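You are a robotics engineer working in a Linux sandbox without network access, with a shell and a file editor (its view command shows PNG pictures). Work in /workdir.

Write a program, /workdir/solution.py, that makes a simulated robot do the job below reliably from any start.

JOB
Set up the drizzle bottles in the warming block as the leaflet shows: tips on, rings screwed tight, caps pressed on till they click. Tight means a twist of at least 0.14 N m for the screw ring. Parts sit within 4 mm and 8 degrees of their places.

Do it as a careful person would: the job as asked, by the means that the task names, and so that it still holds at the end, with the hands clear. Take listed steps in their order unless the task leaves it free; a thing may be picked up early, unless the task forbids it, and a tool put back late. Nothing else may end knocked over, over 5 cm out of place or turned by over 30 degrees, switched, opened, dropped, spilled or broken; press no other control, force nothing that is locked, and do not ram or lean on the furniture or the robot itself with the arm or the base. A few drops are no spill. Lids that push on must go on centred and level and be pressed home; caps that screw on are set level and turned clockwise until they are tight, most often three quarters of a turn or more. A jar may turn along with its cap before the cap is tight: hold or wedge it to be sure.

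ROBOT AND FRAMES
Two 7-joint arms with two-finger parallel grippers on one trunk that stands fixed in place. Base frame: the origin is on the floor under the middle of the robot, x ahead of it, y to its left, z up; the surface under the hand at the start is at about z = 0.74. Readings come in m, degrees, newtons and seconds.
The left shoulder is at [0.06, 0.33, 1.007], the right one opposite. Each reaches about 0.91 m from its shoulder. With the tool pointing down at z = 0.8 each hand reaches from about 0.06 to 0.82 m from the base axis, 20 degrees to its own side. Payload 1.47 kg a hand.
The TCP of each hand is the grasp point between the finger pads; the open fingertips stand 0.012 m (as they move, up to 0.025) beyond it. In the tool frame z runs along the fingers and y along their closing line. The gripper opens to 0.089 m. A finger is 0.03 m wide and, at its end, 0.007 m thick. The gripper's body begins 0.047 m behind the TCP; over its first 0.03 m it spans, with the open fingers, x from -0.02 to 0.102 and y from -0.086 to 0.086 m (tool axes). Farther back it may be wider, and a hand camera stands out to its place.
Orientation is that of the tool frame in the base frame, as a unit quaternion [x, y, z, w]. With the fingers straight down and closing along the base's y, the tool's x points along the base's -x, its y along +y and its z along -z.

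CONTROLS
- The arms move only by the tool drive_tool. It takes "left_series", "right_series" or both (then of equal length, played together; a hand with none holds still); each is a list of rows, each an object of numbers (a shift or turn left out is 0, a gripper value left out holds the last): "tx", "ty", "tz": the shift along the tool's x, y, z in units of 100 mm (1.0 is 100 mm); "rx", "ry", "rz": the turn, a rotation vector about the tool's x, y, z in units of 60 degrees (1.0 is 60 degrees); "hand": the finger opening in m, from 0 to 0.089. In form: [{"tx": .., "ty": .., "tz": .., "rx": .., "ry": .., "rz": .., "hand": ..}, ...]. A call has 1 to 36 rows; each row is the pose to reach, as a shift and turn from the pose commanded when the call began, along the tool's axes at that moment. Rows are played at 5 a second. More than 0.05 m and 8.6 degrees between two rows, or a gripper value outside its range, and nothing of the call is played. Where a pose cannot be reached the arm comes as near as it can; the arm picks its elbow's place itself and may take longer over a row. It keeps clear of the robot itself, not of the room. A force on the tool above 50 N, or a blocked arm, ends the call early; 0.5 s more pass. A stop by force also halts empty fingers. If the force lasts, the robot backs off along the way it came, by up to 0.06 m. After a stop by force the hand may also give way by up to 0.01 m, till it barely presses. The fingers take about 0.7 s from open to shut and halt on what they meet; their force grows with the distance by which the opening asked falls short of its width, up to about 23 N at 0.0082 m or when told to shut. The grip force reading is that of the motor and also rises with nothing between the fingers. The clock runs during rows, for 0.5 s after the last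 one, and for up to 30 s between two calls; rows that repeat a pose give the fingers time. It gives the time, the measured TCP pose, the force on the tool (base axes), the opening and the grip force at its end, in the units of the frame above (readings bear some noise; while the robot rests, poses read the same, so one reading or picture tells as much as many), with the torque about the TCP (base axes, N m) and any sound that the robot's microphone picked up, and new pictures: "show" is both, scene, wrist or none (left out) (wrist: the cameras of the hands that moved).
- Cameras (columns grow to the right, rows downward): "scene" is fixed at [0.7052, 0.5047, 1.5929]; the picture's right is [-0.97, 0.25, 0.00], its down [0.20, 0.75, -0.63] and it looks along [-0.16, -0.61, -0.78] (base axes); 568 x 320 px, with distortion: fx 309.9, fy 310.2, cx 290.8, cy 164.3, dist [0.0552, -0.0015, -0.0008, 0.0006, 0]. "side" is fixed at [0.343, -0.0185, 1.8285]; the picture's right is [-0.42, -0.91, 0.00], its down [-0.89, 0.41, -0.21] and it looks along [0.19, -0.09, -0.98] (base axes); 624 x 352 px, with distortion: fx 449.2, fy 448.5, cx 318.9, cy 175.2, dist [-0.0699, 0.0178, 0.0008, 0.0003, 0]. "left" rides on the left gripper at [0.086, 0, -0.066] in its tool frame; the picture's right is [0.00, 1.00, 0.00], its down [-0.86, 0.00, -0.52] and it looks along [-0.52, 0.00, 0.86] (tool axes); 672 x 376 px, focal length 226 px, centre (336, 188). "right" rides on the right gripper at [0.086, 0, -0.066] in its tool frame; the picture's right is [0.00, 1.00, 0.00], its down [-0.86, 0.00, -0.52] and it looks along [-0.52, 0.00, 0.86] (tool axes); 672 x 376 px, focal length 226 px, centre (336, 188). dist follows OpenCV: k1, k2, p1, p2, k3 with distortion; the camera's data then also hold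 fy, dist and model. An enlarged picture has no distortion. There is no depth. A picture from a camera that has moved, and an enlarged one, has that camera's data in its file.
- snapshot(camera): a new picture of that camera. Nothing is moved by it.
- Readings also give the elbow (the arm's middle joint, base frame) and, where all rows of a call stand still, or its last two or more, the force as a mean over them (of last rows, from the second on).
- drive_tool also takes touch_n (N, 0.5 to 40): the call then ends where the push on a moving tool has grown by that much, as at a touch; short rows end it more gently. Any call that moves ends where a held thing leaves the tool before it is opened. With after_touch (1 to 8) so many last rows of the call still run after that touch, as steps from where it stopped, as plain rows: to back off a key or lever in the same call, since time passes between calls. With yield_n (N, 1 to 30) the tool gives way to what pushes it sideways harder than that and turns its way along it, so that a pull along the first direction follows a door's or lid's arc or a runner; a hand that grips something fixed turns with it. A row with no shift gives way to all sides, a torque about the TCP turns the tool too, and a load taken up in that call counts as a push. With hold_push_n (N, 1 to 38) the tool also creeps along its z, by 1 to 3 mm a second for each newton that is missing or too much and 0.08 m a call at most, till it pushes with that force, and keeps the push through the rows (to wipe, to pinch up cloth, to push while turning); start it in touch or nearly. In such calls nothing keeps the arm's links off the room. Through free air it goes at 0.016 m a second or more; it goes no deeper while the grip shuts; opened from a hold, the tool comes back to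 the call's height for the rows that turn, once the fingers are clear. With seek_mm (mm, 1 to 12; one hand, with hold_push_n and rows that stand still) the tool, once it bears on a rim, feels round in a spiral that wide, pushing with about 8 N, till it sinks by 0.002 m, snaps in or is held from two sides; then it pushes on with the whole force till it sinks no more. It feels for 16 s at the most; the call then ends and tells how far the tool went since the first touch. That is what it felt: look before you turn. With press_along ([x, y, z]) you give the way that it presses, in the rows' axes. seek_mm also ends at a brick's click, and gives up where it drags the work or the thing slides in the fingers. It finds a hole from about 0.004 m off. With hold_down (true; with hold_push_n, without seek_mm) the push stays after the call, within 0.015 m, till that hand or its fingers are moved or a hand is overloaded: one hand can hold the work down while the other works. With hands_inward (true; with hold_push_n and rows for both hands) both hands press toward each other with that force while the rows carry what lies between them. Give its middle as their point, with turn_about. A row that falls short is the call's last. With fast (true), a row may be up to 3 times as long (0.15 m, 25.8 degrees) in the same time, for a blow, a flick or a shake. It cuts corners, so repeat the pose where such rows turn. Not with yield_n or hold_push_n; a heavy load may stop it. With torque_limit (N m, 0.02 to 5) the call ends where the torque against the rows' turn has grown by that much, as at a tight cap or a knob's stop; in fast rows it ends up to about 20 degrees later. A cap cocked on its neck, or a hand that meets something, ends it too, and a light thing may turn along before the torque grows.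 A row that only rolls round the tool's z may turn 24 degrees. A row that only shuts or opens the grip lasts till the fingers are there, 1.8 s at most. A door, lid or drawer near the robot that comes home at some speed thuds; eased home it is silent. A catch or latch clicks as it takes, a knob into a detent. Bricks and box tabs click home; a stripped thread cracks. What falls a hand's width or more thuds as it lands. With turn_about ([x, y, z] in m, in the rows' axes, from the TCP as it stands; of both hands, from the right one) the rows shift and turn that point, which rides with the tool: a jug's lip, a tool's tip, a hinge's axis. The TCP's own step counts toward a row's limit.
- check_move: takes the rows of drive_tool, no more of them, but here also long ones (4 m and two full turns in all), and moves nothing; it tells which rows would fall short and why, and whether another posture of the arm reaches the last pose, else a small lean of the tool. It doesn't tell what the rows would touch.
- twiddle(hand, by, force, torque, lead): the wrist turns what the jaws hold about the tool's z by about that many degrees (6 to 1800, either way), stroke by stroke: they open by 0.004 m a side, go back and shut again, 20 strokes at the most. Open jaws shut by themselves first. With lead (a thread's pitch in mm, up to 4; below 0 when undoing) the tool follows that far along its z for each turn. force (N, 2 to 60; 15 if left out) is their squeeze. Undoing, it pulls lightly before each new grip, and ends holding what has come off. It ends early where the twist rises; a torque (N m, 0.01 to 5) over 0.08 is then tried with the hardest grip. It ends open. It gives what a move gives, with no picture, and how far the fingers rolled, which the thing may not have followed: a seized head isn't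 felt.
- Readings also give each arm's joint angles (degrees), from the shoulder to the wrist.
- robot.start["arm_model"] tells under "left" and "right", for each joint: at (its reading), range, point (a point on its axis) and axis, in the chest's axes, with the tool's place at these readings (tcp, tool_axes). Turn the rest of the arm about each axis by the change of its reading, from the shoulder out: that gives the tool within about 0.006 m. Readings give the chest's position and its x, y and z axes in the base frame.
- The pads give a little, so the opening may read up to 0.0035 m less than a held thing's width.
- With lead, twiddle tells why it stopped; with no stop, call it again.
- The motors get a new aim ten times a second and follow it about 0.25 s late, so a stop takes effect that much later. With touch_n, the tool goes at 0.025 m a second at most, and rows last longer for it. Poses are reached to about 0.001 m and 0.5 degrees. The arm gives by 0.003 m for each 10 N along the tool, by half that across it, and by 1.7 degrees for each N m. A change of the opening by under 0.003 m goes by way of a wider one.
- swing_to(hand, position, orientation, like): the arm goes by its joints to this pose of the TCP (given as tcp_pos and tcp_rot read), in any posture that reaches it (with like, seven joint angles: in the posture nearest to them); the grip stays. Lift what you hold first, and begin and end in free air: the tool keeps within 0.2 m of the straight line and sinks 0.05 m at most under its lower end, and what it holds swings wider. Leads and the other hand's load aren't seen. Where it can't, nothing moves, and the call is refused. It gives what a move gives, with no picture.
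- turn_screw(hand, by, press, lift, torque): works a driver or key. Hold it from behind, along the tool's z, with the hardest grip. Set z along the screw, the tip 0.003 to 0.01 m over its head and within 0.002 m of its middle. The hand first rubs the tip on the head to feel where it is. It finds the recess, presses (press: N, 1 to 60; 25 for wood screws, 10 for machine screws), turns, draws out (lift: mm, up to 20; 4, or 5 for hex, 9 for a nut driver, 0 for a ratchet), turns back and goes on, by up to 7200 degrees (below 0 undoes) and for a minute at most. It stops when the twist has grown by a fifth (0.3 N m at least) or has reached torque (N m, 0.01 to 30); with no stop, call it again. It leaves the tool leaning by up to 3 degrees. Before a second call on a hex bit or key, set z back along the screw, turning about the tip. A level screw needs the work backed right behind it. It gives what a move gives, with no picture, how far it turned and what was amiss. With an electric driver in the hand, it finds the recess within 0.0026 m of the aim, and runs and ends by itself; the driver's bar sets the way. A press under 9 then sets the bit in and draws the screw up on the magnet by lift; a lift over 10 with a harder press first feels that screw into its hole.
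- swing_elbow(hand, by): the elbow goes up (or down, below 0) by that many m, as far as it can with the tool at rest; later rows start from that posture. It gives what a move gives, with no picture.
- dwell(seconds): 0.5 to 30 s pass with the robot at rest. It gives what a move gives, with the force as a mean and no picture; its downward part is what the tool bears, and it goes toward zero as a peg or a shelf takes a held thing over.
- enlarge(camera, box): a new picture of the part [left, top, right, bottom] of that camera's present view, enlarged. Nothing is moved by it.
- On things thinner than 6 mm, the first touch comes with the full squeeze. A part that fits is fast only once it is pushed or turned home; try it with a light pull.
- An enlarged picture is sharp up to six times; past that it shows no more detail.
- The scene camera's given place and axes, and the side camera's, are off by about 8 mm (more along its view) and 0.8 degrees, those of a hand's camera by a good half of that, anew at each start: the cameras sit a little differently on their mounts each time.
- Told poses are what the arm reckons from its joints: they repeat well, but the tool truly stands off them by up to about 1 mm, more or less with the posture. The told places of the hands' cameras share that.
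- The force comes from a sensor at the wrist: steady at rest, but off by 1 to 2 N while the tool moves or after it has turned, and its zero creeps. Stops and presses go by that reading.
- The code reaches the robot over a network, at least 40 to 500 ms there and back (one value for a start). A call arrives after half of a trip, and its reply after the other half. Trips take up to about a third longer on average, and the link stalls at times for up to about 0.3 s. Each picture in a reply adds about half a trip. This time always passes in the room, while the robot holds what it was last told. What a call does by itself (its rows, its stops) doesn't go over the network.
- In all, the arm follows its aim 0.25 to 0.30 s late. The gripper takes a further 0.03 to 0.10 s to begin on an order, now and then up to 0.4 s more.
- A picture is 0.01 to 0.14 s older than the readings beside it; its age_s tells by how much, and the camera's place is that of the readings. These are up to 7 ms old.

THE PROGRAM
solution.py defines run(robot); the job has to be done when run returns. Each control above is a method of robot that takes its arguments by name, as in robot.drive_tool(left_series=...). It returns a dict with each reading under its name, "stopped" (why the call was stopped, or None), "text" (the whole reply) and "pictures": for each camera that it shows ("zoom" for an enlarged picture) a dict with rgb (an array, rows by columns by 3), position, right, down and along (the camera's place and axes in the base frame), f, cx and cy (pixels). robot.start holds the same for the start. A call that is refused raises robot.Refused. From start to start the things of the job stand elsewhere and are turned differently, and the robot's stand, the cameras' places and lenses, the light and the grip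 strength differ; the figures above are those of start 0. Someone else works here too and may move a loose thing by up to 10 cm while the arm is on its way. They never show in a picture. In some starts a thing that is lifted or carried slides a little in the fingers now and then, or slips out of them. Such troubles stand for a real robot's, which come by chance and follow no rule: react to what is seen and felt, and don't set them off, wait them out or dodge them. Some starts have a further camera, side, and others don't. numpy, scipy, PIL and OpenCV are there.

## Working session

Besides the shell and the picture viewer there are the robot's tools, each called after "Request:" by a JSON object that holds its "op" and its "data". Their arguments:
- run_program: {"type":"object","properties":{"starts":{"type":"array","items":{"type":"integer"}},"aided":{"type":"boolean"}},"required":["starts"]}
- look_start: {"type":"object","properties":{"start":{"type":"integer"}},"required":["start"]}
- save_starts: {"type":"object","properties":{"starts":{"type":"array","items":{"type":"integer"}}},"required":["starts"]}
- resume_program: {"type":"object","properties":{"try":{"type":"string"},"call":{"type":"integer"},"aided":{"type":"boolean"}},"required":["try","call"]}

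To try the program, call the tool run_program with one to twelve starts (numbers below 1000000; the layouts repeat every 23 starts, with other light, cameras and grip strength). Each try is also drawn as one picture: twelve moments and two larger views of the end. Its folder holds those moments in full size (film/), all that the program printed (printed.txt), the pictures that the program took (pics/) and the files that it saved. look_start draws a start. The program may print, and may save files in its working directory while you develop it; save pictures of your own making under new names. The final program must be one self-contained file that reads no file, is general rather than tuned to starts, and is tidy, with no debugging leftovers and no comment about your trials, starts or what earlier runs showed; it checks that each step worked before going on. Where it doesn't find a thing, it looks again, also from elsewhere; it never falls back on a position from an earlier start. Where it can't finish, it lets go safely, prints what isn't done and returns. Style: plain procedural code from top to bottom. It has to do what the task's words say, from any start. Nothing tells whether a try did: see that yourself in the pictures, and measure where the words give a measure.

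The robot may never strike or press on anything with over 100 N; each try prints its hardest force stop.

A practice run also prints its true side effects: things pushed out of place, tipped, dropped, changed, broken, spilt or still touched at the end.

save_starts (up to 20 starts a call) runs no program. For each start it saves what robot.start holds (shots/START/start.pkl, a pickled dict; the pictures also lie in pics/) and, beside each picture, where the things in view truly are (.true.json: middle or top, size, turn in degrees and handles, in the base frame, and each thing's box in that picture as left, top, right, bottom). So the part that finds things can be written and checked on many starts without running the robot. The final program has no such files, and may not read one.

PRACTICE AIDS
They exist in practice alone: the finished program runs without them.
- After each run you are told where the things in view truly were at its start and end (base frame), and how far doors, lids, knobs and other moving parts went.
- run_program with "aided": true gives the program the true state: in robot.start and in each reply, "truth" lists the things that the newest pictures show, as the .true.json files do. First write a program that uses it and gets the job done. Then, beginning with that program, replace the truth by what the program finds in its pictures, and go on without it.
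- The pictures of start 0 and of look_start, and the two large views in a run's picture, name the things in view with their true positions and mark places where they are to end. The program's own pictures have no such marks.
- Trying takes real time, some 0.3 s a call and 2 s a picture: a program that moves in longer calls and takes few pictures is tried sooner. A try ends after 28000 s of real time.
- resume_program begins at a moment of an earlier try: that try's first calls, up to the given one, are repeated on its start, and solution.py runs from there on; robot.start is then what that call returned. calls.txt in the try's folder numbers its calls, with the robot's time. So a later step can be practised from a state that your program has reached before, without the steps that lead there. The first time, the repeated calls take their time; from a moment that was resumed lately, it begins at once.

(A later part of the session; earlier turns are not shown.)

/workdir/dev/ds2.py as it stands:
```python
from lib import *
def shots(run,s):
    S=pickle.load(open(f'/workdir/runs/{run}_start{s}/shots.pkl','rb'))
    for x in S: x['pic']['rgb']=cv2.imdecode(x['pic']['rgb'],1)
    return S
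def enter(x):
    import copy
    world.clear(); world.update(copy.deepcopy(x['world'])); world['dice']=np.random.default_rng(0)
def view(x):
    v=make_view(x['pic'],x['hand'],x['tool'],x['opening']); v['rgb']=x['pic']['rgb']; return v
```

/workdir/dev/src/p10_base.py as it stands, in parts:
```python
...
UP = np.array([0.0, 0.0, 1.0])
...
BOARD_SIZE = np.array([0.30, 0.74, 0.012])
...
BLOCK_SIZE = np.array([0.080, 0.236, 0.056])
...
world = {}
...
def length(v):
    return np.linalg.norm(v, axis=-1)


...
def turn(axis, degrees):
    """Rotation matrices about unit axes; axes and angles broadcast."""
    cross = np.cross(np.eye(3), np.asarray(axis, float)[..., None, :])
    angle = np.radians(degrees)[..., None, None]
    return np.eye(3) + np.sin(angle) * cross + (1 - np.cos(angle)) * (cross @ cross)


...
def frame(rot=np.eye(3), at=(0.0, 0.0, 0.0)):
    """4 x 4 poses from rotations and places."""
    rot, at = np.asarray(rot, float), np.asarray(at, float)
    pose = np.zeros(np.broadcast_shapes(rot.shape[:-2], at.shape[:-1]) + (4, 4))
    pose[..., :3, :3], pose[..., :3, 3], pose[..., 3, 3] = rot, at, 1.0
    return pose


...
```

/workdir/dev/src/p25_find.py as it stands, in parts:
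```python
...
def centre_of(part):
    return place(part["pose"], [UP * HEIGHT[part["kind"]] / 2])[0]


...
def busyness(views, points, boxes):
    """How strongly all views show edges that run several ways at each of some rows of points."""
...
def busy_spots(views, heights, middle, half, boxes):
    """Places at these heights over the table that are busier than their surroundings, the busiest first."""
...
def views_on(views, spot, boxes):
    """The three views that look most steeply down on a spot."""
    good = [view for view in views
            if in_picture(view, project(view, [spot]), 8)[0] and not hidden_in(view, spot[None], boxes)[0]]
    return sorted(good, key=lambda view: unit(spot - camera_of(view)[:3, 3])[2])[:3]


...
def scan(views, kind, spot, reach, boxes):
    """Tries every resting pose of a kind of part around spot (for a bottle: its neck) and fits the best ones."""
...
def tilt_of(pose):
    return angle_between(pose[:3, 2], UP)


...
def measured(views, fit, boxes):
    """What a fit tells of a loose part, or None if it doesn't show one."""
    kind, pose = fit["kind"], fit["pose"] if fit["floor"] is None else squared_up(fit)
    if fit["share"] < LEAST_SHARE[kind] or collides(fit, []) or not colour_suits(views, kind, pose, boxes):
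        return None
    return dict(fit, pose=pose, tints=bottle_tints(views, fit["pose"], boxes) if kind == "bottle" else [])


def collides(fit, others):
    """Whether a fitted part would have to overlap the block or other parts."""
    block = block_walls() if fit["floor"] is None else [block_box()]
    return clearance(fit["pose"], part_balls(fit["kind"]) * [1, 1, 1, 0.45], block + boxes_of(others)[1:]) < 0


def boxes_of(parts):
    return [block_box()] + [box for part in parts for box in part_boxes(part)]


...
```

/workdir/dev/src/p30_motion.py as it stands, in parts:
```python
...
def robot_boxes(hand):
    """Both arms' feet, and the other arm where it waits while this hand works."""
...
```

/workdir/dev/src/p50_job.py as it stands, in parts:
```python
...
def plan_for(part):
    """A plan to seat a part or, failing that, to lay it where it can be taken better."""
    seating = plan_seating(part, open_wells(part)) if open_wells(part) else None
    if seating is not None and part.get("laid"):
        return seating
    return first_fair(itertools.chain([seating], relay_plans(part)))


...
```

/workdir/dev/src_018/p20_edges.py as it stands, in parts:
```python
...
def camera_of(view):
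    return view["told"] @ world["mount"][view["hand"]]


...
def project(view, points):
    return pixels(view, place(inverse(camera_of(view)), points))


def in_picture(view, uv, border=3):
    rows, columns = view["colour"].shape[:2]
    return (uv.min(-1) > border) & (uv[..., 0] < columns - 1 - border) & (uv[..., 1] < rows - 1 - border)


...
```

```bash
cd /workdir; cp dev/solution_018.py solution.py; md5sum solution.py; ls runs | tail -9; cp -r dev/src dev/src_021; for s in 200 201 202 203 204 205 206 207; do echo == $s; grep -E 'INJECT|MISSED|perched|SETBACK|SUPPOSE|STOPPED' runs/021_start$s/log.txt | cut -c1-170 | awk '!(/injected drop/)' | head -22; done
```

```text
b015d0a898cabe8f3c756ec5519423f7  solution.py
020_start107
021_start200
021_start201
021_start202
021_start203
021_start204
021_start205
021_start206
021_start207
== 200
 136.7 INJECT drop bottle [ -0.7 -10.3  17.2]
 184.1    perched bottle [(0.6, [615.0, 138.0, 833.0], 69), (0.6, [615.0, 138.0, 833.0], 69), (0.38, [614.0, 99.0, 860.0], 170)]
 339.5 INJECT drop bottle [ 2.  33.4 15.7]
 385.2     MISSED tip (0.766, -0.374, 0.748) 107
 491.1 SETBACK the seat for a bottle doesn't look as it should
 722.0 INJECT drop tip [-20.6 -12.2   0.2]
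 765.8    perched tip [(0.16, [629.0, -64.0, 843.0], 94)]
 765.8     MISSED tip (0.199, -0.335, 0.008) 108
 845.2 SUPPOSE ('tip', 2)
 845.2 SETBACK no tip is at hand
 908.5    perched tip [(0.15, [565.0, -73.0, 881.0], 97)]
 908.5     MISSED tip (0.199, -0.335, 0.008) 108
 944.6 SUPPOSE ('tip', 2)
 944.6 SETBACK no tip is at hand
 996.4     MISSED tip (0.199, -0.335, 0.008) 108
1048.6 SETBACK a tip isn't where it was seen
1090.5    perched tip [(0.21, [571.0, -42.0, 925.0], 98)]
1090.5     MISSED tip (0.199, -0.335, 0.008) 108
1090.5 SUPPOSE ('tip', 2)
1090.5 SETBACK no tip is at hand
1174.3    perched tip [(0.18, [566.0, -76.0, 890.0], 96)]
1174.3     MISSED tip (0.199, -0.335, 0.008) 108
== 201
 179.3 INJECT drop bottle [-21.4 -17.4   5.7]
 217.4    STOPPED swing_to stopped (left hand): the held thing left the tool; the commanded pose is now the measured one
 219.0 SETBACK the left arm stopped on its way: stopped (left hand): the held thing left the tool; the commanded pose is now the measured one
 220.6 SUPPOSE ('bottle', 1)
 264.5     MISSED bottle (0.529, -0.069, 0.868) 0
 342.1    perched bottle [(0.38, [529.0, -68.0, 867.0], 1), (0.19, [522.0, -74.0, 866.0], 8), (0.18, [524.0, -95.0, 865.0], 53)]
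 402.9 INJECT drop bottle [-22.5 -16.2   6.8]
 528.1 SETBACK a bottle isn't where it was seen
 767.4 INJECT drop tip [33.6 12.7 12.7]
1314.7 INJECT drop ring [-1.8 -1.  18.7]
1319.2 SUPPOSE ('ring', 1)
1584.2 INJECT drop cap [  7.8 -19.    0. ]
== 202
 185.2 INJECT drop bottle [13.8 -0.5 17.1]
 237.0    perched bottle [(0.38, [633.0, 4.0, 830.0], 78), (0.32, [667.0, 125.0, 823.0], 114), (0.27, [646.0, 5.0, 860.0], 155)]
 237.0     MISSED bottle (0.638, 0.443, 0.812) 0
 358.3 INJECT drop bottle [-30.2  10.7  14.6]
 565.4 INJECT drop tip [  4.5 -13.5  16.1]
 777.4 SETBACK a tip wasn't grasped
 927.9 INJECT drop ring [13.9  9.4 11.9]
1763.3 INJECT drop cap [-11.4  32.3  19.9]
1805.5    perched cap [(0.35, [635.0, 190.0, 766.0], 91), (0.32, [640.0, 121.0, 807.0], 159), (0.18, [657.0, 121.0, 811.0], 109)]
1805.5     MISSED cap (0.642, 0.123, 0.815) 90
1861.0 SUPPOSE ('cap', 1)
1861.0 SETBACK no cap is at hand
1919.4    perched cap [(0.41, [653.0, 120.0, 865.0], 76), (0.39, [634.0, 119.0, 803.0], 96), (0.24, [640.0, 122.0, 807.0], 159)]
1919.4     MISSED cap (0.642, 0.123, 0.815) 90
1940.7 SUPPOSE ('cap', 1)
1940.7 SETBACK no cap is at hand
1998.4    perched cap [(0.31, [660.0, 120.0, 856.0], 111), (0.29, [654.0, 120.0, 841.0], 111), (0.29, [632.0, 192.0, 769.0], 89)]
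1998.4     MISSED cap (0.642, 0.123, 0.815) 90
2020.5 SUPPOSE ('cap', 1)
2020.5 SETBACK no cap is at hand
2076.0    perched cap [(0.46, [650.0, 122.0, 844.0], 109), (0.37, [642.0, 122.0, 814.0], 86), (0.33, [631.0, 189.0, 801.0], 103)]
2076.0     MISSED cap (0.642, 0.123, 0.815) 90
== 203
 132.6 INJECT drop bottle [ 4.8 -0.8 16.5]
 136.9 SUPPOSE ('bottle', 0)
 181.0     MISSED bottle (0.661, -0.122, 0.774) 90
 333.8 INJECT drop bottle [  3.4 -12.5   6.3]
 684.0 INJECT drop tip [13.3 -8.6  4.2]
 814.1 SETBACK no tip is at hand
 963.9 INJECT drop ring [ -7.9 -11.3   0.6]
1007.9    perched ring [(0.33, [596.0, -114.0, 824.0], 88), (0.26, [595.0, 74.0, 824.0], 93)]
1007.9     MISSED ring (0.142, -0.09, 0.063) 90
1412.3 SUPPOSE ('ring', 1)
1412.3 SETBACK no ring is at hand
1478.8    perched ring [(0.44, [596.0, 82.0, 800.0], 94), (0.4, [596.0, -119.0, 807.0], 94)]
1478.8     MISSED ring (0.142, -0.09, 0.063) 90
1505.9 SUPPOSE ('ring', 1)
1505.9 SETBACK no ring is at hand
1562.2    perched ring []
1562.2     MISSED ring (0.142, -0.09, 0.063) 90
1588.1 SUPPOSE ('ring', 1)
1588.1 SETBACK no ring is at hand
1634.5    perched ring []
1634.5     MISSED ring (0.142, -0.09, 0.063) 90
1663.5 SUPPOSE ('ring', 1)
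== 204
 207.3 INJECT drop bottle [ 4.2 21.3 16.1]
 254.9    perched ring [(0.88, [595.0, -120.0, 794.0], 89), (0.56, [542.0, 90.0, 799.0], 100), (0.44, [596.0, -131.0, 756.0], 89)]
 254.9     MISSED bottle (0.564, -0.125, 0.835) 63
 254.9     MISSED ring (0.733, -0.361, 0.762) 0
 301.3 SETBACK a bottle isn't where it was seen
 341.4    perched bottle [(0.45, [564.0, -125.0, 833.0], 63), (0.35, [555.0, -82.0, 858.0], 171), (0.26, [564.0, -88.0, 853.0], 167)]
 401.6 INJECT drop bottle [-19.9 -12.5   1.3]
 522.8 INJECT drop tip [ 5.   8.2 16.5]
 527.0 SUPPOSE ('tip', 1)
 562.8     MISSED tip (0.674, 0.057, 0.76) 108
1017.8 INJECT drop ring [ 1.   5.5 10.2]
1022.0 SUPPOSE ('ring', 0)
1538.2 INJECT drop cap [-12.4  27.2  10.6]
== 205
 266.2 INJECT drop bottle [-23.9 -23.4  13.9]
 307.7 INJECT drop bottle [ 9.2  3.7 12.7]
 312.8    STOPPED swing_to stopped (left hand): the held thing left the tool; the commanded pose is now the measured one
 314.5 SETBACK the left arm stopped on its way: stopped (left hand): the held thing left the tool; the commanded pose is now the measured one
 497.1 SETBACK a tip wasn't grasped
 541.6 INJECT drop tip [22.1 21.7  0.6]
1120.5 INJECT drop ring [19.  12.7 12.8]
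1825.1 INJECT drop cap [ -9.1 -25.9  18.1]
1879.8    perched cap [(0.5, [584.0, 192.0, 806.0], 110), (0.48, [603.0, 41.0, 820.0], 87), (0.42, [618.0, 189.0, 876.0], 77)]
1946.0 SETBACK no cap is at hand
2003.6    perched cap [(0.54, [583.0, 71.0, 779.0], 90), (0.23, [604.0, 41.0, 808.0], 39), (0.16, [622.0, 120.0, 811.0], 14)]
2003.6     MISSED cap (0.603, 0.041, 0.815) 90
2003.6 SUPPOSE ('cap', 2)
2003.6 SETBACK no cap is at hand
2077.2    perched cap [(0.55, [582.0, 189.0, 808.0], 108), (0.25, [603.0, 41.0, 810.0], 38), (0.19, [618.0, 114.0, 834.0], 97)]
2077.2     MISSED cap (0.603, 0.041, 0.815) 90
2098.2 SUPPOSE ('cap', 2)
2098.2 SETBACK no cap is at hand
2161.6    perched cap [(0.36, [580.0, 172.0, 783.0], 73), (0.29, [601.0, 42.0, 805.0], 90), (0.2, [616.0, 118.0, 835.0], 112)]
2161.6     MISSED cap (0.603, 0.041, 0.815) 90
2184.0 SUPPOSE ('cap', 2)
2184.0 SETBACK no cap is at hand
== 206
 198.3 INJECT drop bottle [ 7.  10.6  3.8]
 249.5 INJECT drop bottle [-26.6  -0.4  19.2]
 254.0    STOPPED swing_to stopped (right hand): the held thing left the tool; the commanded pose is now the measured one
 255.5 SETBACK the right arm stopped on its way: stopped (right hand): the held thing left the tool; the commanded pose is now the measured one
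 477.4 INJECT drop tip [ 5.8 -2.   0.5]
 481.7 SUPPOSE ('tip', 2)
 526.8     MISSED tip (0.78, 0.019, 0.76) 108
1268.2 INJECT drop ring [ -0.8 -12.3  10.4]
1651.5 INJECT drop cap [-8.6 31.1  5.7]
1701.4    perched cap [(0.45, [582.0, 39.0, 803.0], 92), (0.3, [616.0, -97.0, 810.0], 103)]
1701.4     MISSED cap (0.602, 0.036, 0.817) 0
1701.4 SUPPOSE ('cap', 2)
1701.4 SETBACK no cap is at hand
1766.0    perched cap [(0.48, [582.0, 39.0, 802.0], 92)]
1766.0     MISSED cap (0.602, 0.036, 0.817) 0
1786.3 SUPPOSE ('cap', 2)
1786.3 SETBACK no cap is at hand
1838.7    perched cap [(0.27, [582.0, 38.0, 815.0], 106), (0.14, [585.0, -134.0, 929.0], 111), (0.14, [622.0, -94.0, 815.0], 96)]
1838.7     MISSED cap (0.602, 0.036, 0.817) 0
1857.4 SUPPOSE ('cap', 2)
1857.4 SETBACK no cap is at hand
1910.0    perched cap [(0.21, [586.0, 24.0, 870.0], 93), (0.16, [584.0, -140.0, 913.0], 111)]
== 207
 126.8 INJECT drop bottle [-17.2  28.4  19.7]
 133.7    STOPPED swing_to stopped (right hand): the force on the tool passed its limit at 50 N (the readings are from after the stop); the commanded pose is now the meas
 134.9 SETBACK the right arm stopped on its way: stopped (right hand): the force on the tool passed its limit at 50 N (the readings are from after the stop); the commande
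 225.9 INJECT drop bottle [-14.7  12.6   6. ]
 355.8 INJECT drop tip [24.8 -5.   6.3]
 391.4     MISSED tip (0.699, -0.131, 0.76) 108
 501.1 SETBACK no tip is at hand
 541.5    perched tip []
 541.5     MISSED tip (0.699, -0.131, 0.76) 108
 541.5 SUPPOSE ('tip', 2)
 541.5 SETBACK no tip is at hand
 615.2     MISSED tip (0.699, -0.131, 0.76) 108
 707.1 SETBACK a tip isn't where it was seen
 746.8    perched tip []
 746.8     MISSED tip (0.699, -0.131, 0.76) 108
 746.8 SUPPOSE ('tip', 2)
 746.8 SETBACK no tip is at hand
 823.8     MISSED tip (0.699, -0.131, 0.76) 108
 869.5 SETBACK a tip isn't where it was seen
 906.8    perched tip [(0.14, [598.0, 87.0, 822.0], 145)]
 906.8     MISSED tip (0.699, -0.131, 0.76) 108
 906.8 SUPPOSE ('tip', 2)
```

```bash
cd /workdir; sed -n '/INJECT drop bottle/,$p' runs/021_start207/log.txt | head -14 | cut -c1-200; echo; grep -A12 'INJECT drop bottle' runs/021_start201/log.txt | head -14| cut -c1-200;  echo; grep -A8 'INJECT drop bottle' runs/021_start205/log.txt | cut -c1-200; cd dev; cat > t43.py <<'EOF'
from ds2 import *
run,s,clock=sys.argv[1],sys.argv[2],float(sys.argv[3]); at=np.array(list(map(float,sys.argv[4:7]))); R=float(sys.argv[7]) if len(sys.argv)>7 else 50
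S=shots(run,s); idx=[i for i,x in enumerate(S) if x['tag']=='survey' and x['clock']<=clock][-10:]
enter(S[idx[-1]]); ims=[]
for i in idx:
    v=view(S[i]); uv=project(v,[at])[0]
    if in_picture(v,uv[None])[0]:
        im=cv2.resize(cv2.getRectSubPix(v['rgb'][...,::-1].copy(),(int(2*R),int(2*R)),tuple(uv)),(400,400),interpolation=cv2.INTER_CUBIC)
        cv2.circle(im,(200,200),60,(0,255,0),1); cv2.putText(im,f"{i} {np.round(camera_of(v)[:3,3],2)}",(5,20),0,0.6,(0,255,255),2); ims.append(im)
ims+=[ims[0]*0]*(-len(ims)%4)
cv2.imwrite(sys.argv[8] if len(sys.argv)>8 else 'v.png',np.vstack([np.hstack(ims[i:i+4]) for i in range(0,len(ims),4)]))
EOF
python t43.py 021 207 541.6 0.699 -0.131 0.76 50 a.png; python t43.py 021 207 746.9 0.699 -0.131 0.76 50 b.png; python -c "
import cv2,numpy as np; cv2.imwrite('v.png',np.vstack([cv2.imread('a.png'),cv2.imread('b.png')]))"
```

```text
 126.8 INJECT drop bottle [-17.2  28.4  19.7]
 129.6    opening 0.0175
 129.6 SETBACK injected drop
 131.1 LAY bottle None
 133.7    STOPPED swing_to stopped (right hand): the force on the tool passed its limit at 50 N (the readings are from after the stop); the commanded pose is now the measured one
 134.9 SETBACK the right arm stopped on its way: stopped (right hand): the force on the tool passed its limit at 50 N (the readings are from after the stop); the commanded pose is now the measured one
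 136.5 LAY bottle None
 138.4    feel short 50.0 F[-1.1, -0.3, -0.8] open 0.0175 touch
 142.7 TAKE bottle white [657. 222. 812.] t0 left w1 c0.2 pick0 b0
 156.5    close #20 0.60 moved[ 0.1  0.3 -0.1] white err[ 0.4  0.6 -0. ] tilt 0/0
 158.6    plan left w1 c-1.3 pick0 b0
 166.6    held [('left', 0.0439)]
 166.6 SEAT bottle left 1 c0.1
 178.1    seat #22 True moved[-0.1 -0.2 -0.3] 0.73 [565.3 -19.9 807.7]

 179.3 INJECT drop bottle [-21.4 -17.4   5.7]
 181.9    opening 0.0256
 181.9 SETBACK injected drop
 183.4 LAY bottle None
 190.1    feel short 34.2 F[0.4, 1.1, 0.9] open 0.0252 touch
 194.5 TAKE bottle white [441. -26. 802.] t0 left w1 c0.2 pick0 b0
 204.7    close #22 0.57 moved[ 0.4  0.1 -2. ] white err[-0.2  0.3 -0.2] tilt 0/0
 206.9    plan left w1 c-1.2 pick0 b0
 216.2    held [('left', 0.0221)]
 216.2 SEAT bottle left 1 c0.1
 217.4    STOPPED swing_to stopped (left hand): the held thing left the tool; the commanded pose is now the measured one
 219.0 SETBACK the left arm stopped on its way: stopped (left hand): the held thing left the tool; the commanded pose is now the measured one
 220.6 SUPPOSE ('bottle', 1)
--

 266.2 INJECT drop bottle [-23.9 -23.4  13.9]
 269.4    opening 0.0256
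 269.4 SETBACK injected drop
 271.3 LAY bottle None
 276.0    feel short 42.2 F[-0.6, 0.6, 0.6] open 0.0252 touch
 280.5 TAKE bottle white [385. -23. 800.] t0 left w1 c-0.7 pick10 b10
 289.4    close #34 0.51 moved[ 0.4 -2.  -0.3] white err[ 0.5  0.1 -0.3] tilt 0/0
 292.6    plan left w1 c-0.3 pick10 b10
 301.9    held [('left', 0.044)]
--
 307.7 INJECT drop bottle [ 9.2  3.7 12.7]
 310.9    opening 0.0176
 310.9 SETBACK injected drop
 312.8 LAY bottle None
 312.8    STOPPED swing_to stopped (left hand): the held thing left the tool; the commanded pose is now the measured one
 314.5 SETBACK the left arm stopped on its way: stopped (left hand): the held thing left the tool; the commanded pose is now the measured one
 369.6 survey ['pink', 'white', 'dark'] block [615.1  80.5 807.8] cpu56
 369.6     bottle white 0.39 [470. 133. 763.] t90 err[ 0.1 -0.3  0.9] tilt 90/90
 369.6     ring  0.72 [772.  60. 765.] t15 err[2.5 0.6 2.7] tilt 15/0
```

View /workdir/dev/v.png

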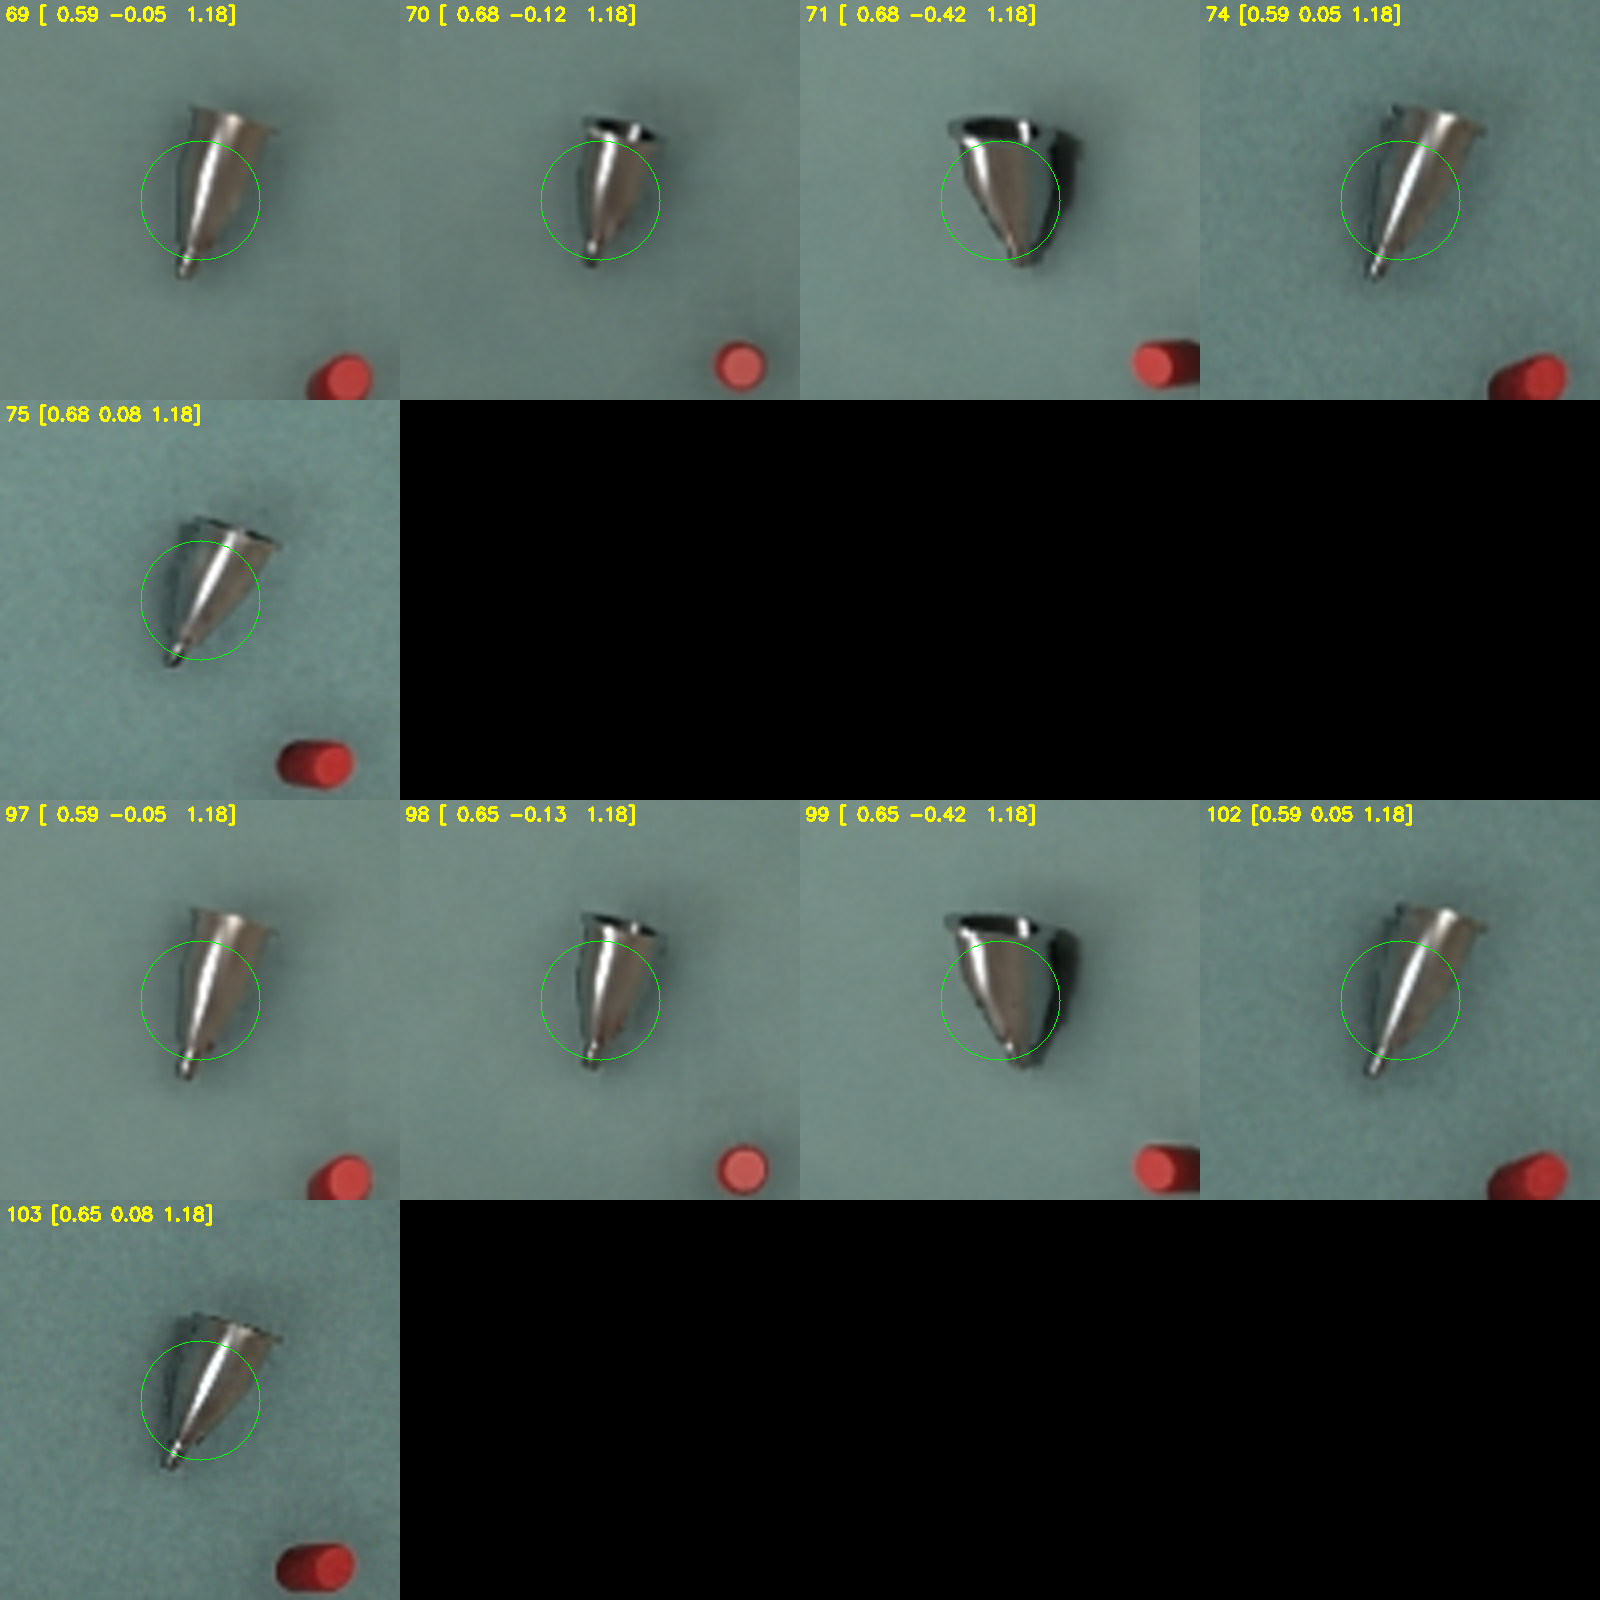

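```bash
cd /workdir/dev; cat > t44.py <<'EOF'
from ds2 import *
def survey_at(run,s,clock,S=None):
    S=S or shots(run,s); idx=[i for i,x in enumerate(S) if x['tag']=='survey' and x['clock']<=clock][-10:]
    enter(S[idx[-1]]); return [view(S[i]) for i in idx]
if __name__=='__main__':
  for run,s,kind,at,clocks in (('021',207,'tip',(0.699,-0.131,0.76),(391.5,541.6,615.3,746.9)),('021',200,'tip',(0.766,-0.374,0.748),(385.3,)),('021',202,'bottle',(0.638,0.443,0.857),(237.1,)),('021',204,'ring',(0.733,-0.361,0.762),(255,))):
    S=shots(run,s); at=np.array(at)
    for c in clocks:
        V=survey_at(run,s,c,S); known=world['parts']; boxes=boxes_of(known)
        far=world["board"][0, 3] + BOARD_SIZE[0] / 2 + 0.02
        table = [(far + 0.26) / 2, world["board"][1, 3]], [(far - 0.26) / 2, 0.6]
        spots=busy_spots(V,[0.12 if kind=='bottle' else 0.022],*table,boxes)
        print(s,c,len(spots),'spots near',[(i,((p-at)*1e3).round().tolist(),round(float(busyness(V,p[None,None],boxes)[0,0]),3)) for i,p in enumerate(spots) if length((p-at)[:2])<0.03])
        for p in [at]+[p for p in spots if length((p-at)[:2])<0.03]:
            F=scan(views_on(V,p,boxes),kind,p,0.012,boxes)
            print('    ',[(round(float(f['share']),2),((centre_of(f)-at)*1e3).round().tolist(),round(tilt_of(f['pose']))) for f in F])
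EOF
export OMP_NUM_THREADS=1 OPENBLAS_NUM_THREADS=1; python t44.py; grep -A14 '^ 237.0    perched' ../runs/021_start202/log.txt | cut -c1-150;  grep -A14 '^ 254.9    perched' ../runs/021_start204/log.txt | cut -c1-150
```

```text
207 391.5 40 spots near [(13, [21.0, -6.0, 2.0], 0.215), (18, [-19.0, 2.0, 2.0], 0.188)]
     [(0.25, [6.0, -11.0, 12.0], 2), (0.31, [1.0, -1.0, 1.0], 108), (0.19, [9.0, -15.0, 1.0], 103), (0.17, [13.0, 9.0, 5.0], 121)]
     [(0.19, [9.0, -15.0, 1.0], 102), (0.15, [9.0, 8.0, 13.0], 9), (0.18, [10.0, -10.0, 2.0], 112), (0.12, [10.0, 1.0, 1.0], 106)]
     [(0.11, [-8.0, -7.0, 12.0], 3), (0.12, [-10.0, -10.0, 0.0], 103), (0.11, [-15.0, -11.0, 1.0], 102)]
207 541.6 31 spots near [(7, [17.0, -10.0, 2.0], 0.257), (13, [-15.0, 2.0, 2.0], 0.193)]
     [(0.32, [0.0, -2.0, 2.0], 107), (0.16, [11.0, 5.0, 11.0], 4), (0.14, [16.0, 11.0, -0.0], 105), (0.17, [15.0, 13.0, 1.0], 105)]
     [(0.2, [11.0, -1.0, 11.0], 1), (0.17, [10.0, -16.0, -1.0], 105), (0.14, [8.0, -16.0, 0.0], 100), (0.14, [14.0, -14.0, 0.0], 106)]
     [(0.22, [-2.0, -6.0, 1.0], 106), (0.1, [-2.0, -4.0, 13.0], 5), (0.09, [-5.0, -11.0, 1.0], 103), (0.2, [-2.0, -6.0, 2.0], 107)]
207 615.3 33 spots near [(8, [17.0, -10.0, 2.0], 0.25), (13, [-15.0, 2.0, 2.0], 0.192)]
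     [(0.32, [1.0, -2.0, 1.0], 105), (0.2, [11.0, -3.0, 11.0], 4), (0.16, [11.0, -12.0, -0.0], 106), (0.36, [1.0, -2.0, 1.0], 105)]
     [(0.14, [7.0, -10.0, 15.0], 7), (0.16, [10.0, -16.0, -1.0], 105), (0.13, [8.0, -16.0, -1.0], 100), (0.16, [16.0, -13.0, 0.0], 105)]
     [(0.18, [-2.0, -7.0, 0.0], 104), (0.1, [-2.0, -4.0, 12.0], 5), (0.06, [-2.0, -12.0, -0.0], 105), (0.19, [-1.0, -7.0, 1.0], 106)]
207 746.9 33 spots near [(8, [17.0, -10.0, 2.0], 0.238), (12, [-15.0, 2.0, 2.0], 0.185)]
     [(0.19, [10.0, -2.0, 13.0], 6), (0.32, [1.0, -2.0, 2.0], 106), (0.16, [10.0, -15.0, 1.0], 98), (0.2, [-2.0, -8.0, 2.0], 106)]
     [(0.17, [10.0, -16.0, 1.0], 105), (0.14, [5.0, -11.0, 12.0], 1), (0.13, [8.0, -16.0, -0.0], 109), (0.16, [12.0, -14.0, 0.0], 110)]
     [(0.21, [-1.0, -6.0, 2.0], 107), (0.08, [-2.0, -5.0, 13.0], 4), (0.16, [-1.0, -7.0, 2.0], 107), (0.11, [-8.0, -12.0, 0.0], 104)]
200 385.3 52 spots near [(1, [6.0, 21.0, 14.0], 0.302)]
     [(0.52, [-0.0, 2.0, -1.0], 106), (0.51, [-0.0, 2.0, -1.0], 106), (0.32, [-1.0, 13.0, 13.0], 10), (0.14, [12.0, 14.0, 1.0], 111)]
     [(0.25, [-1.0, 14.0, 14.0], 103), (0.19, [2.0, 19.0, 12.0], 5), (0.25, [-6.0, 10.0, 11.0], 99), (0.17, [2.0, 15.0, 12.0], 107)]
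202 237.1 151 spots near [(8, [-18.0, -11.0, 3.0], 0.233), (12, [22.0, -19.0, 3.0], 0.21), (19, [14.0, 17.0, 3.0], 0.167)]
     [(0.55, [-2.0, 0.0, -56.0], 0), (0.59, [-0.0, -1.0, -45.0], 1), (0.48, [-3.0, 1.0, -56.0], 1), (0.54, [-1.0, -2.0, -45.0], 1)]
     [(0.56, [-2.0, 0.0, -56.0], 0), (0.51, [-3.0, -1.0, -56.0], 1), (0.45, [-4.0, 1.0, -56.0], 2), (0.41, [-6.0, 2.0, -55.0], 4)]
     []
     [(0.22, [-1.0, 3.0, -55.0], 4), (0.18, [5.0, 3.0, -56.0], 2), (0.22, [4.0, 5.0, -56.0], 3), (0.19, [3.0, 3.0, -57.0], 1)]
204 255 43 spots near [(13, [7.0, -6.0, 0.0], 0.198), (14, [-5.0, -2.0, 0.0], 0.187), (22, [-17.0, -14.0, 0.0], 0.145)]
     [(0.35, [-1.0, -1.0, 3.0], 17), (0.5, [-1.0, 1.0, -1.0], 2), (0.48, [-1.0, 1.0, -2.0], 180), (0.35, [1.0, -2.0, 9.0], 41)]
     [(0.49, [-1.0, 1.0, -1.0], 2), (0.35, [-1.0, -1.0, 3.0], 17), (0.47, [-1.0, 1.0, -2.0], 180), (0.36, [1.0, -3.0, 9.0], 43)]
     [(0.49, [-1.0, 1.0, -1.0], 2), (0.47, [-1.0, 1.0, -2.0], 180), (0.35, [-1.0, -1.0, 3.0], 17), (0.36, [1.0, -3.0, 9.0], 43)]
     [(0.27, [-3.0, -1.0, 10.0], 38), (0.24, [-5.0, -1.0, -7.0], 20), (0.2, [-4.0, -4.0, 7.0], 92), (0.28, [-5.0, 0.0, -5.0], 17)]
 237.0    perched bottle [(0.38, [633.0, 4.0, 830.0], 78), (0.32, [667.0, 125.0, 823.0], 114), (0.27, [646.0, 5.0, 860.0], 155)]
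 237.0 survey ['pink', 'white', 'dark'] block [664.8  79.5 808.6] cpu129
 237.0     bottle None 0.56 [636. 443. 801.] t0 err[ -2.2   0.3 -11. ] tilt 0/0
 237.0     bottle white 0.47 [828. 191. 813.] t0 err[0.2 0.1 0.8] tilt 0/0
 237.0     ring  0.80 [ 775. -284.  766.] t13 err[1.  0.1 3.5] tilt 13/0
 237.0     ring  0.62 [541.  93. 748.] t0 err[ 0.1  0.1 -1.9] tilt 0/0
 237.0     ring  0.56 [527. -68. 749.] t0 err[ 0.3 -0.2 -0.7] tilt 0/0
 237.0     cap  0.80 [ 750. -120.  760.] t0 err[ 0.7  0.4 -1.3] tilt 0/0
 237.0     cap  0.79 [ 692. -104.  760.] t0 err[ 0.8  0.4 -1.3] tilt 0/0
 237.0     cap  0.54 [545.  -6. 750.] t0 err[ 0.6 -0.4  1. ] tilt 0/0
 237.0     tip  0.46 [ 652. -328.  760.] t0 err[ 0.7  1.4 -0.3] tilt 0/0
 237.0     tip  0.43 [420.  20. 759.] t0 err[ 0.6 -1.2 -0.7] tilt 0/0
 237.0     tip  0.42 [808. -95. 772.] t0 err[0.2 0.7 0.5] tilt 0/0
 237.0     bottle pink 0.38 [633.   4. 830.] t78 err[-0.4 -0.4 -2.2] tilt 78/77
 237.0     MISSED bottle (0.638, 0.443, 0.812) 0
 254.9    perched ring [(0.88, [595.0, -120.0, 794.0], 89), (0.56, [542.0, 90.0, 799.0], 100), (0.44, [596.0, -131.0, 756.0], 89)]
 254.9 survey ['pink', 'white', 'dark'] block [565.4 -19.5 808.2] cpu72
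 254.9     bottle None 0.31 [ 706. -354.  815.] t0 err[ 141.8 -228.7  -19.8] tilt 0/63
 254.9     ring  0.63 [749. -84. 757.] t25 err[ 4.9 -1.5 -5.4] tilt 25/0
 254.9     ring  0.62 [ 452. -118.  751.] t14 err[ 1.1 -0.   1.4] tilt 14/0
 254.9     cap  0.82 [ 575. -411.  747.] t0 err[-0.9  0.6 -1.6] tilt 0/0
 254.9     cap  0.76 [ 688. -405.  749.] t0 err[-0.2  1.   0.2] tilt 0/0
 254.9     cap  0.61 [ 582. -293.  762.] t0 err[-0.8  2.2  0.7] tilt 0/0
 254.9     tip  0.49 [ 757. -244.  771.] t0 err[-0.7  0.7 -0.9] tilt 0/0
 254.9     tip  0.45 [ 495. -304.  772.] t0 err[-0.6  1.4 -0.5] tilt 0/0
 254.9     tip  0.44 [ 451. -375.  759.] t0 err[-0.4  1.9 -1. ] tilt 0/0
 254.9     MISSED bottle (0.564, -0.125, 0.835) 63
 254.9     MISSED ring (0.733, -0.361, 0.762) 0
 254.9 TAKE bottle None [ 706. -354.  815.] t0 right w0 c0.2 pick0 b0
 301.3 SETBACK a bottle isn't where it was seen
```

```bash
cd /workdir/dev; python t43.py 021 202 2076.1 0.642 0.123 0.815 70 a.png; python t43.py 021 206 1766.1 0.602 0.036 0.817 70 b.png; python t43.py 021 205 2003.7 0.603 0.041 0.815 70 c.png; python -c "
import cv2,numpy as np; cv2.imwrite('v.png',cv2.resize(np.vstack([cv2.imread(x+'.png') for x in 'abc']),None,fx=0.62,fy=0.62,interpolation=cv2.INTER_AREA))"
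cat > t45.py <<'EOF'
from t44 import *
for s,c,at,tilt in ((202,2076.1,(0.642,0.123,0.815),90),(206,1766.1,(0.602,0.036,0.817),0),(205,2003.7,(0.603,0.041,0.815),90)):
    V=survey_at('021',s,c); world['surveyed']=True; robot_boxes.cache_clear(); at=np.array(at); known=list(world['parts']); boxes=boxes_of(known)
    good=views_on(V,at,boxes); F=scan(good,'cap',at,0.012,boxes) if good else []
    print(s,len(good),[(round(float(f['share']),2),((centre_of(f)-at)*1e3).round().tolist(),round(tilt_of(f['pose'])),bool(measured(V,f,boxes)),bool(collides(f,known))) for f in F])
    spots=busy_spots(V, [0.078], world["block"][:2, 3], BLOCK_SIZE[:2] / 2, boxes); print('   spots',len(spots),[(i,((p-at)*1e3).round().tolist()) for i,p in enumerate(spots) if length(p-at)<0.025])
    for yaw in (0,45,90,135) if tilt else (0,):
        R=turn(UP,yaw)@turn([0,1,0],tilt); p=dict(kind='cap',pose=frame(R,at-R[:,2]*0.009),well=None,tries=0); world['parts']=known+[p]
        pl=plan_for(p); print('   yaw',yaw,pl and (pl['hand'],pl['well'],round(pl['cost'],1),pl['opening'],pl['pick'][:3,2].round(2)))
EOF
export OMP_NUM_THREADS=1 OPENBLAS_NUM_THREADS=1; python t45.py
```

```text
202 3 []
   spots 15 [(0, [3.0, 7.0, 3.0]), (1, [-1.0, -9.0, 3.0]), (2, [3.0, -21.0, 3.0])]
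   yaw 0 None
   yaw 45 None
   yaw 90 None
   yaw 135 None
206 3 []
   spots 18 [(0, [8.0, -4.0, 1.0]), (1, [-4.0, -4.0, 1.0])]
   yaw 0 None
205 3 []
   spots 18 [(0, [1.0, -7.0, 3.0]), (1, [1.0, 9.0, 3.0])]
   yaw 0 None
   yaw 45 None
   yaw 90 None
   yaw 135 None
```

View /workdir/dev/v.png

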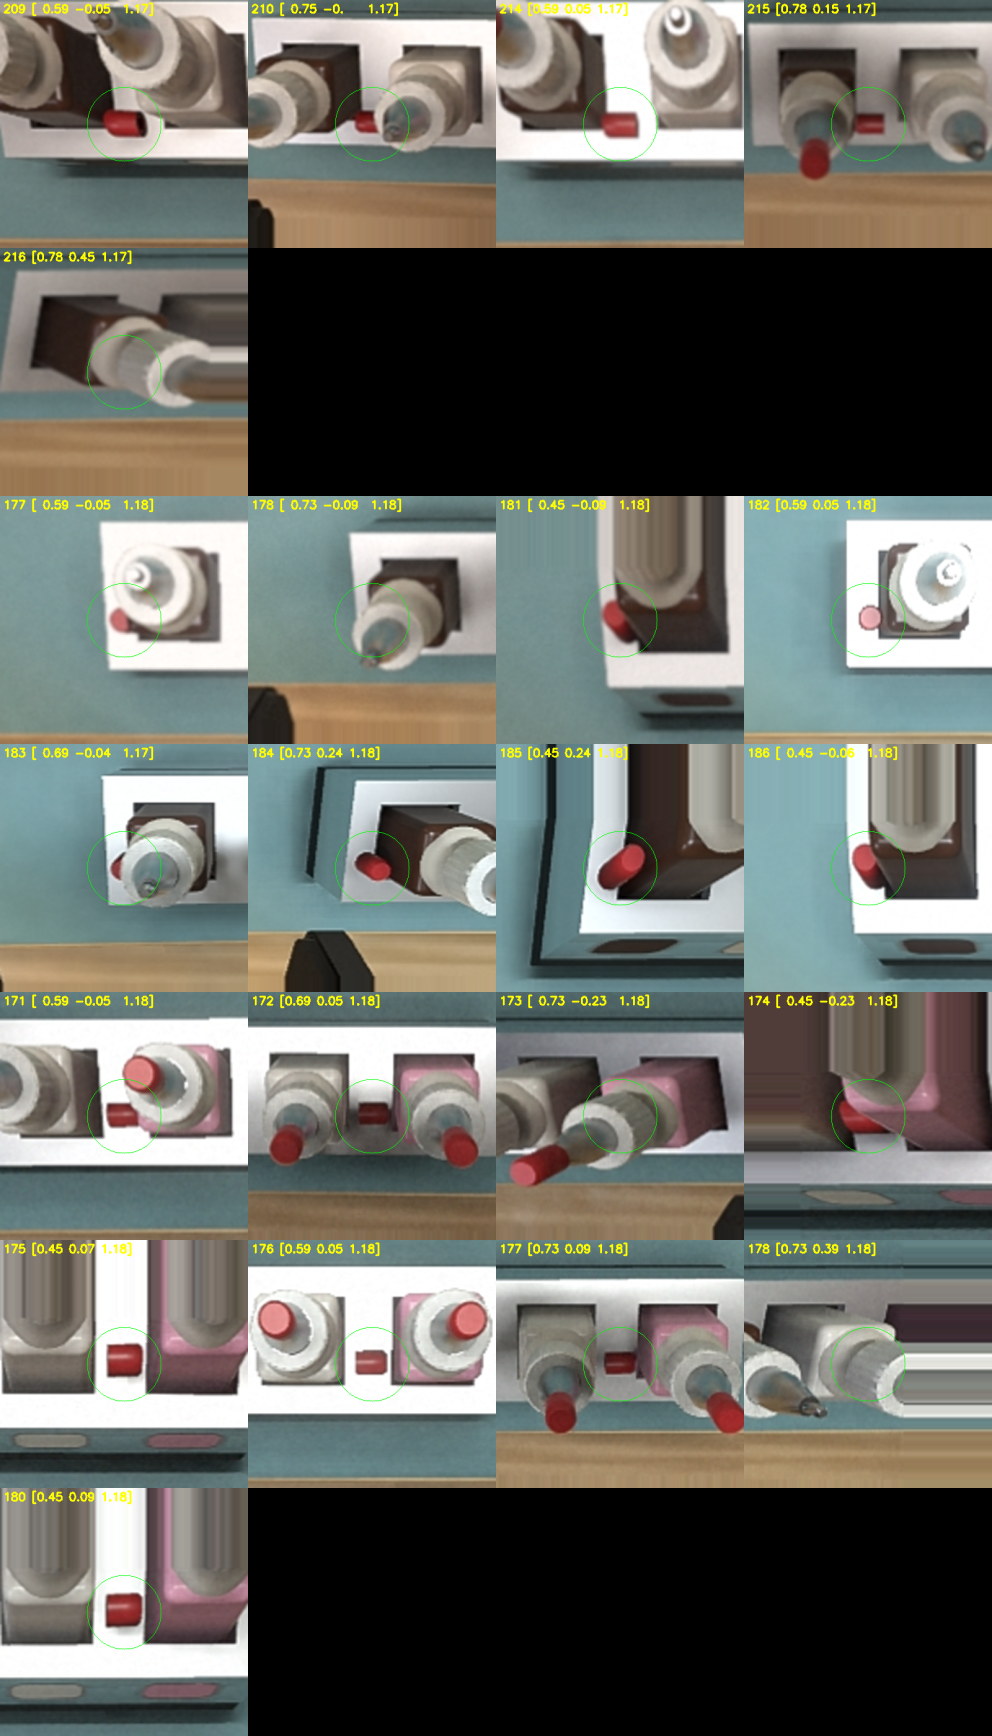

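```bash
cd /workdir; md5sum solution.py dev/solution_018.py; wc -l dev/src/*.py solution.py; ls dev | head -100
```

```text
b015d0a898cabe8f3c756ec5519423f7  solution.py
b015d0a898cabe8f3c756ec5519423f7  dev/solution_018.py
   227 dev/src/p10_base.py
   223 dev/src/p20_edges.py
    78 dev/src/p22_block.py
   326 dev/src/p25_find.py
   265 dev/src/p30_motion.py
   247 dev/src/p40_plan.py
   238 dev/src/p45_look.py
   385 dev/src/p50_job.py
  1908 solution.py
  3897 total
a.png
a.txt
b.png
b.txt
base0.py
build.sh
c.png
c.txt
cache_0.pkl
cache_11.pkl
cache_13.pkl
cache_14.pkl
cache_15.pkl
cache_16.pkl
cache_2.pkl
cache_22.pkl
cache_4.pkl
cache_5.pkl
cache_8.pkl
cache_9.pkl
dbg.py
dbg_b.py
dbg_drop.py
dbg_inj.py
ds.py
ds2.py
ds3.py
e1.py
e2.py
e3.py
e4.py
ed.py
fake.py
lib.py
m1.png
m2.png
mont.py
o1.txt
o2.txt
o31.txt
prof.py
show.sh
solution_018.py
src
src_011
src_012
src_015
src_016
src_017
src_018
src_021
t1.py
t1.txt
t10.py
t11.py
t12.py
t13.py
t14.py
t15.py
t16.py
t17.py
t18.py
t19.py
t2.py
t20.py
t21.py
t22.py
t23.py
t24.py
t25.py
t26.py
t27.py
t28.py
t29.py
t3.py
t30.py
t31.py
t32.py
t33.py
t34.py
t35.py
t36.py
t37.py
t38.py
t39.py
t4.py
t40.py
t41.py
t42.py
t43.py
t44.py
t45.py
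t5.py
t6.py
t7.py
t8.py
t9.py
v.png
w105.pkl
```

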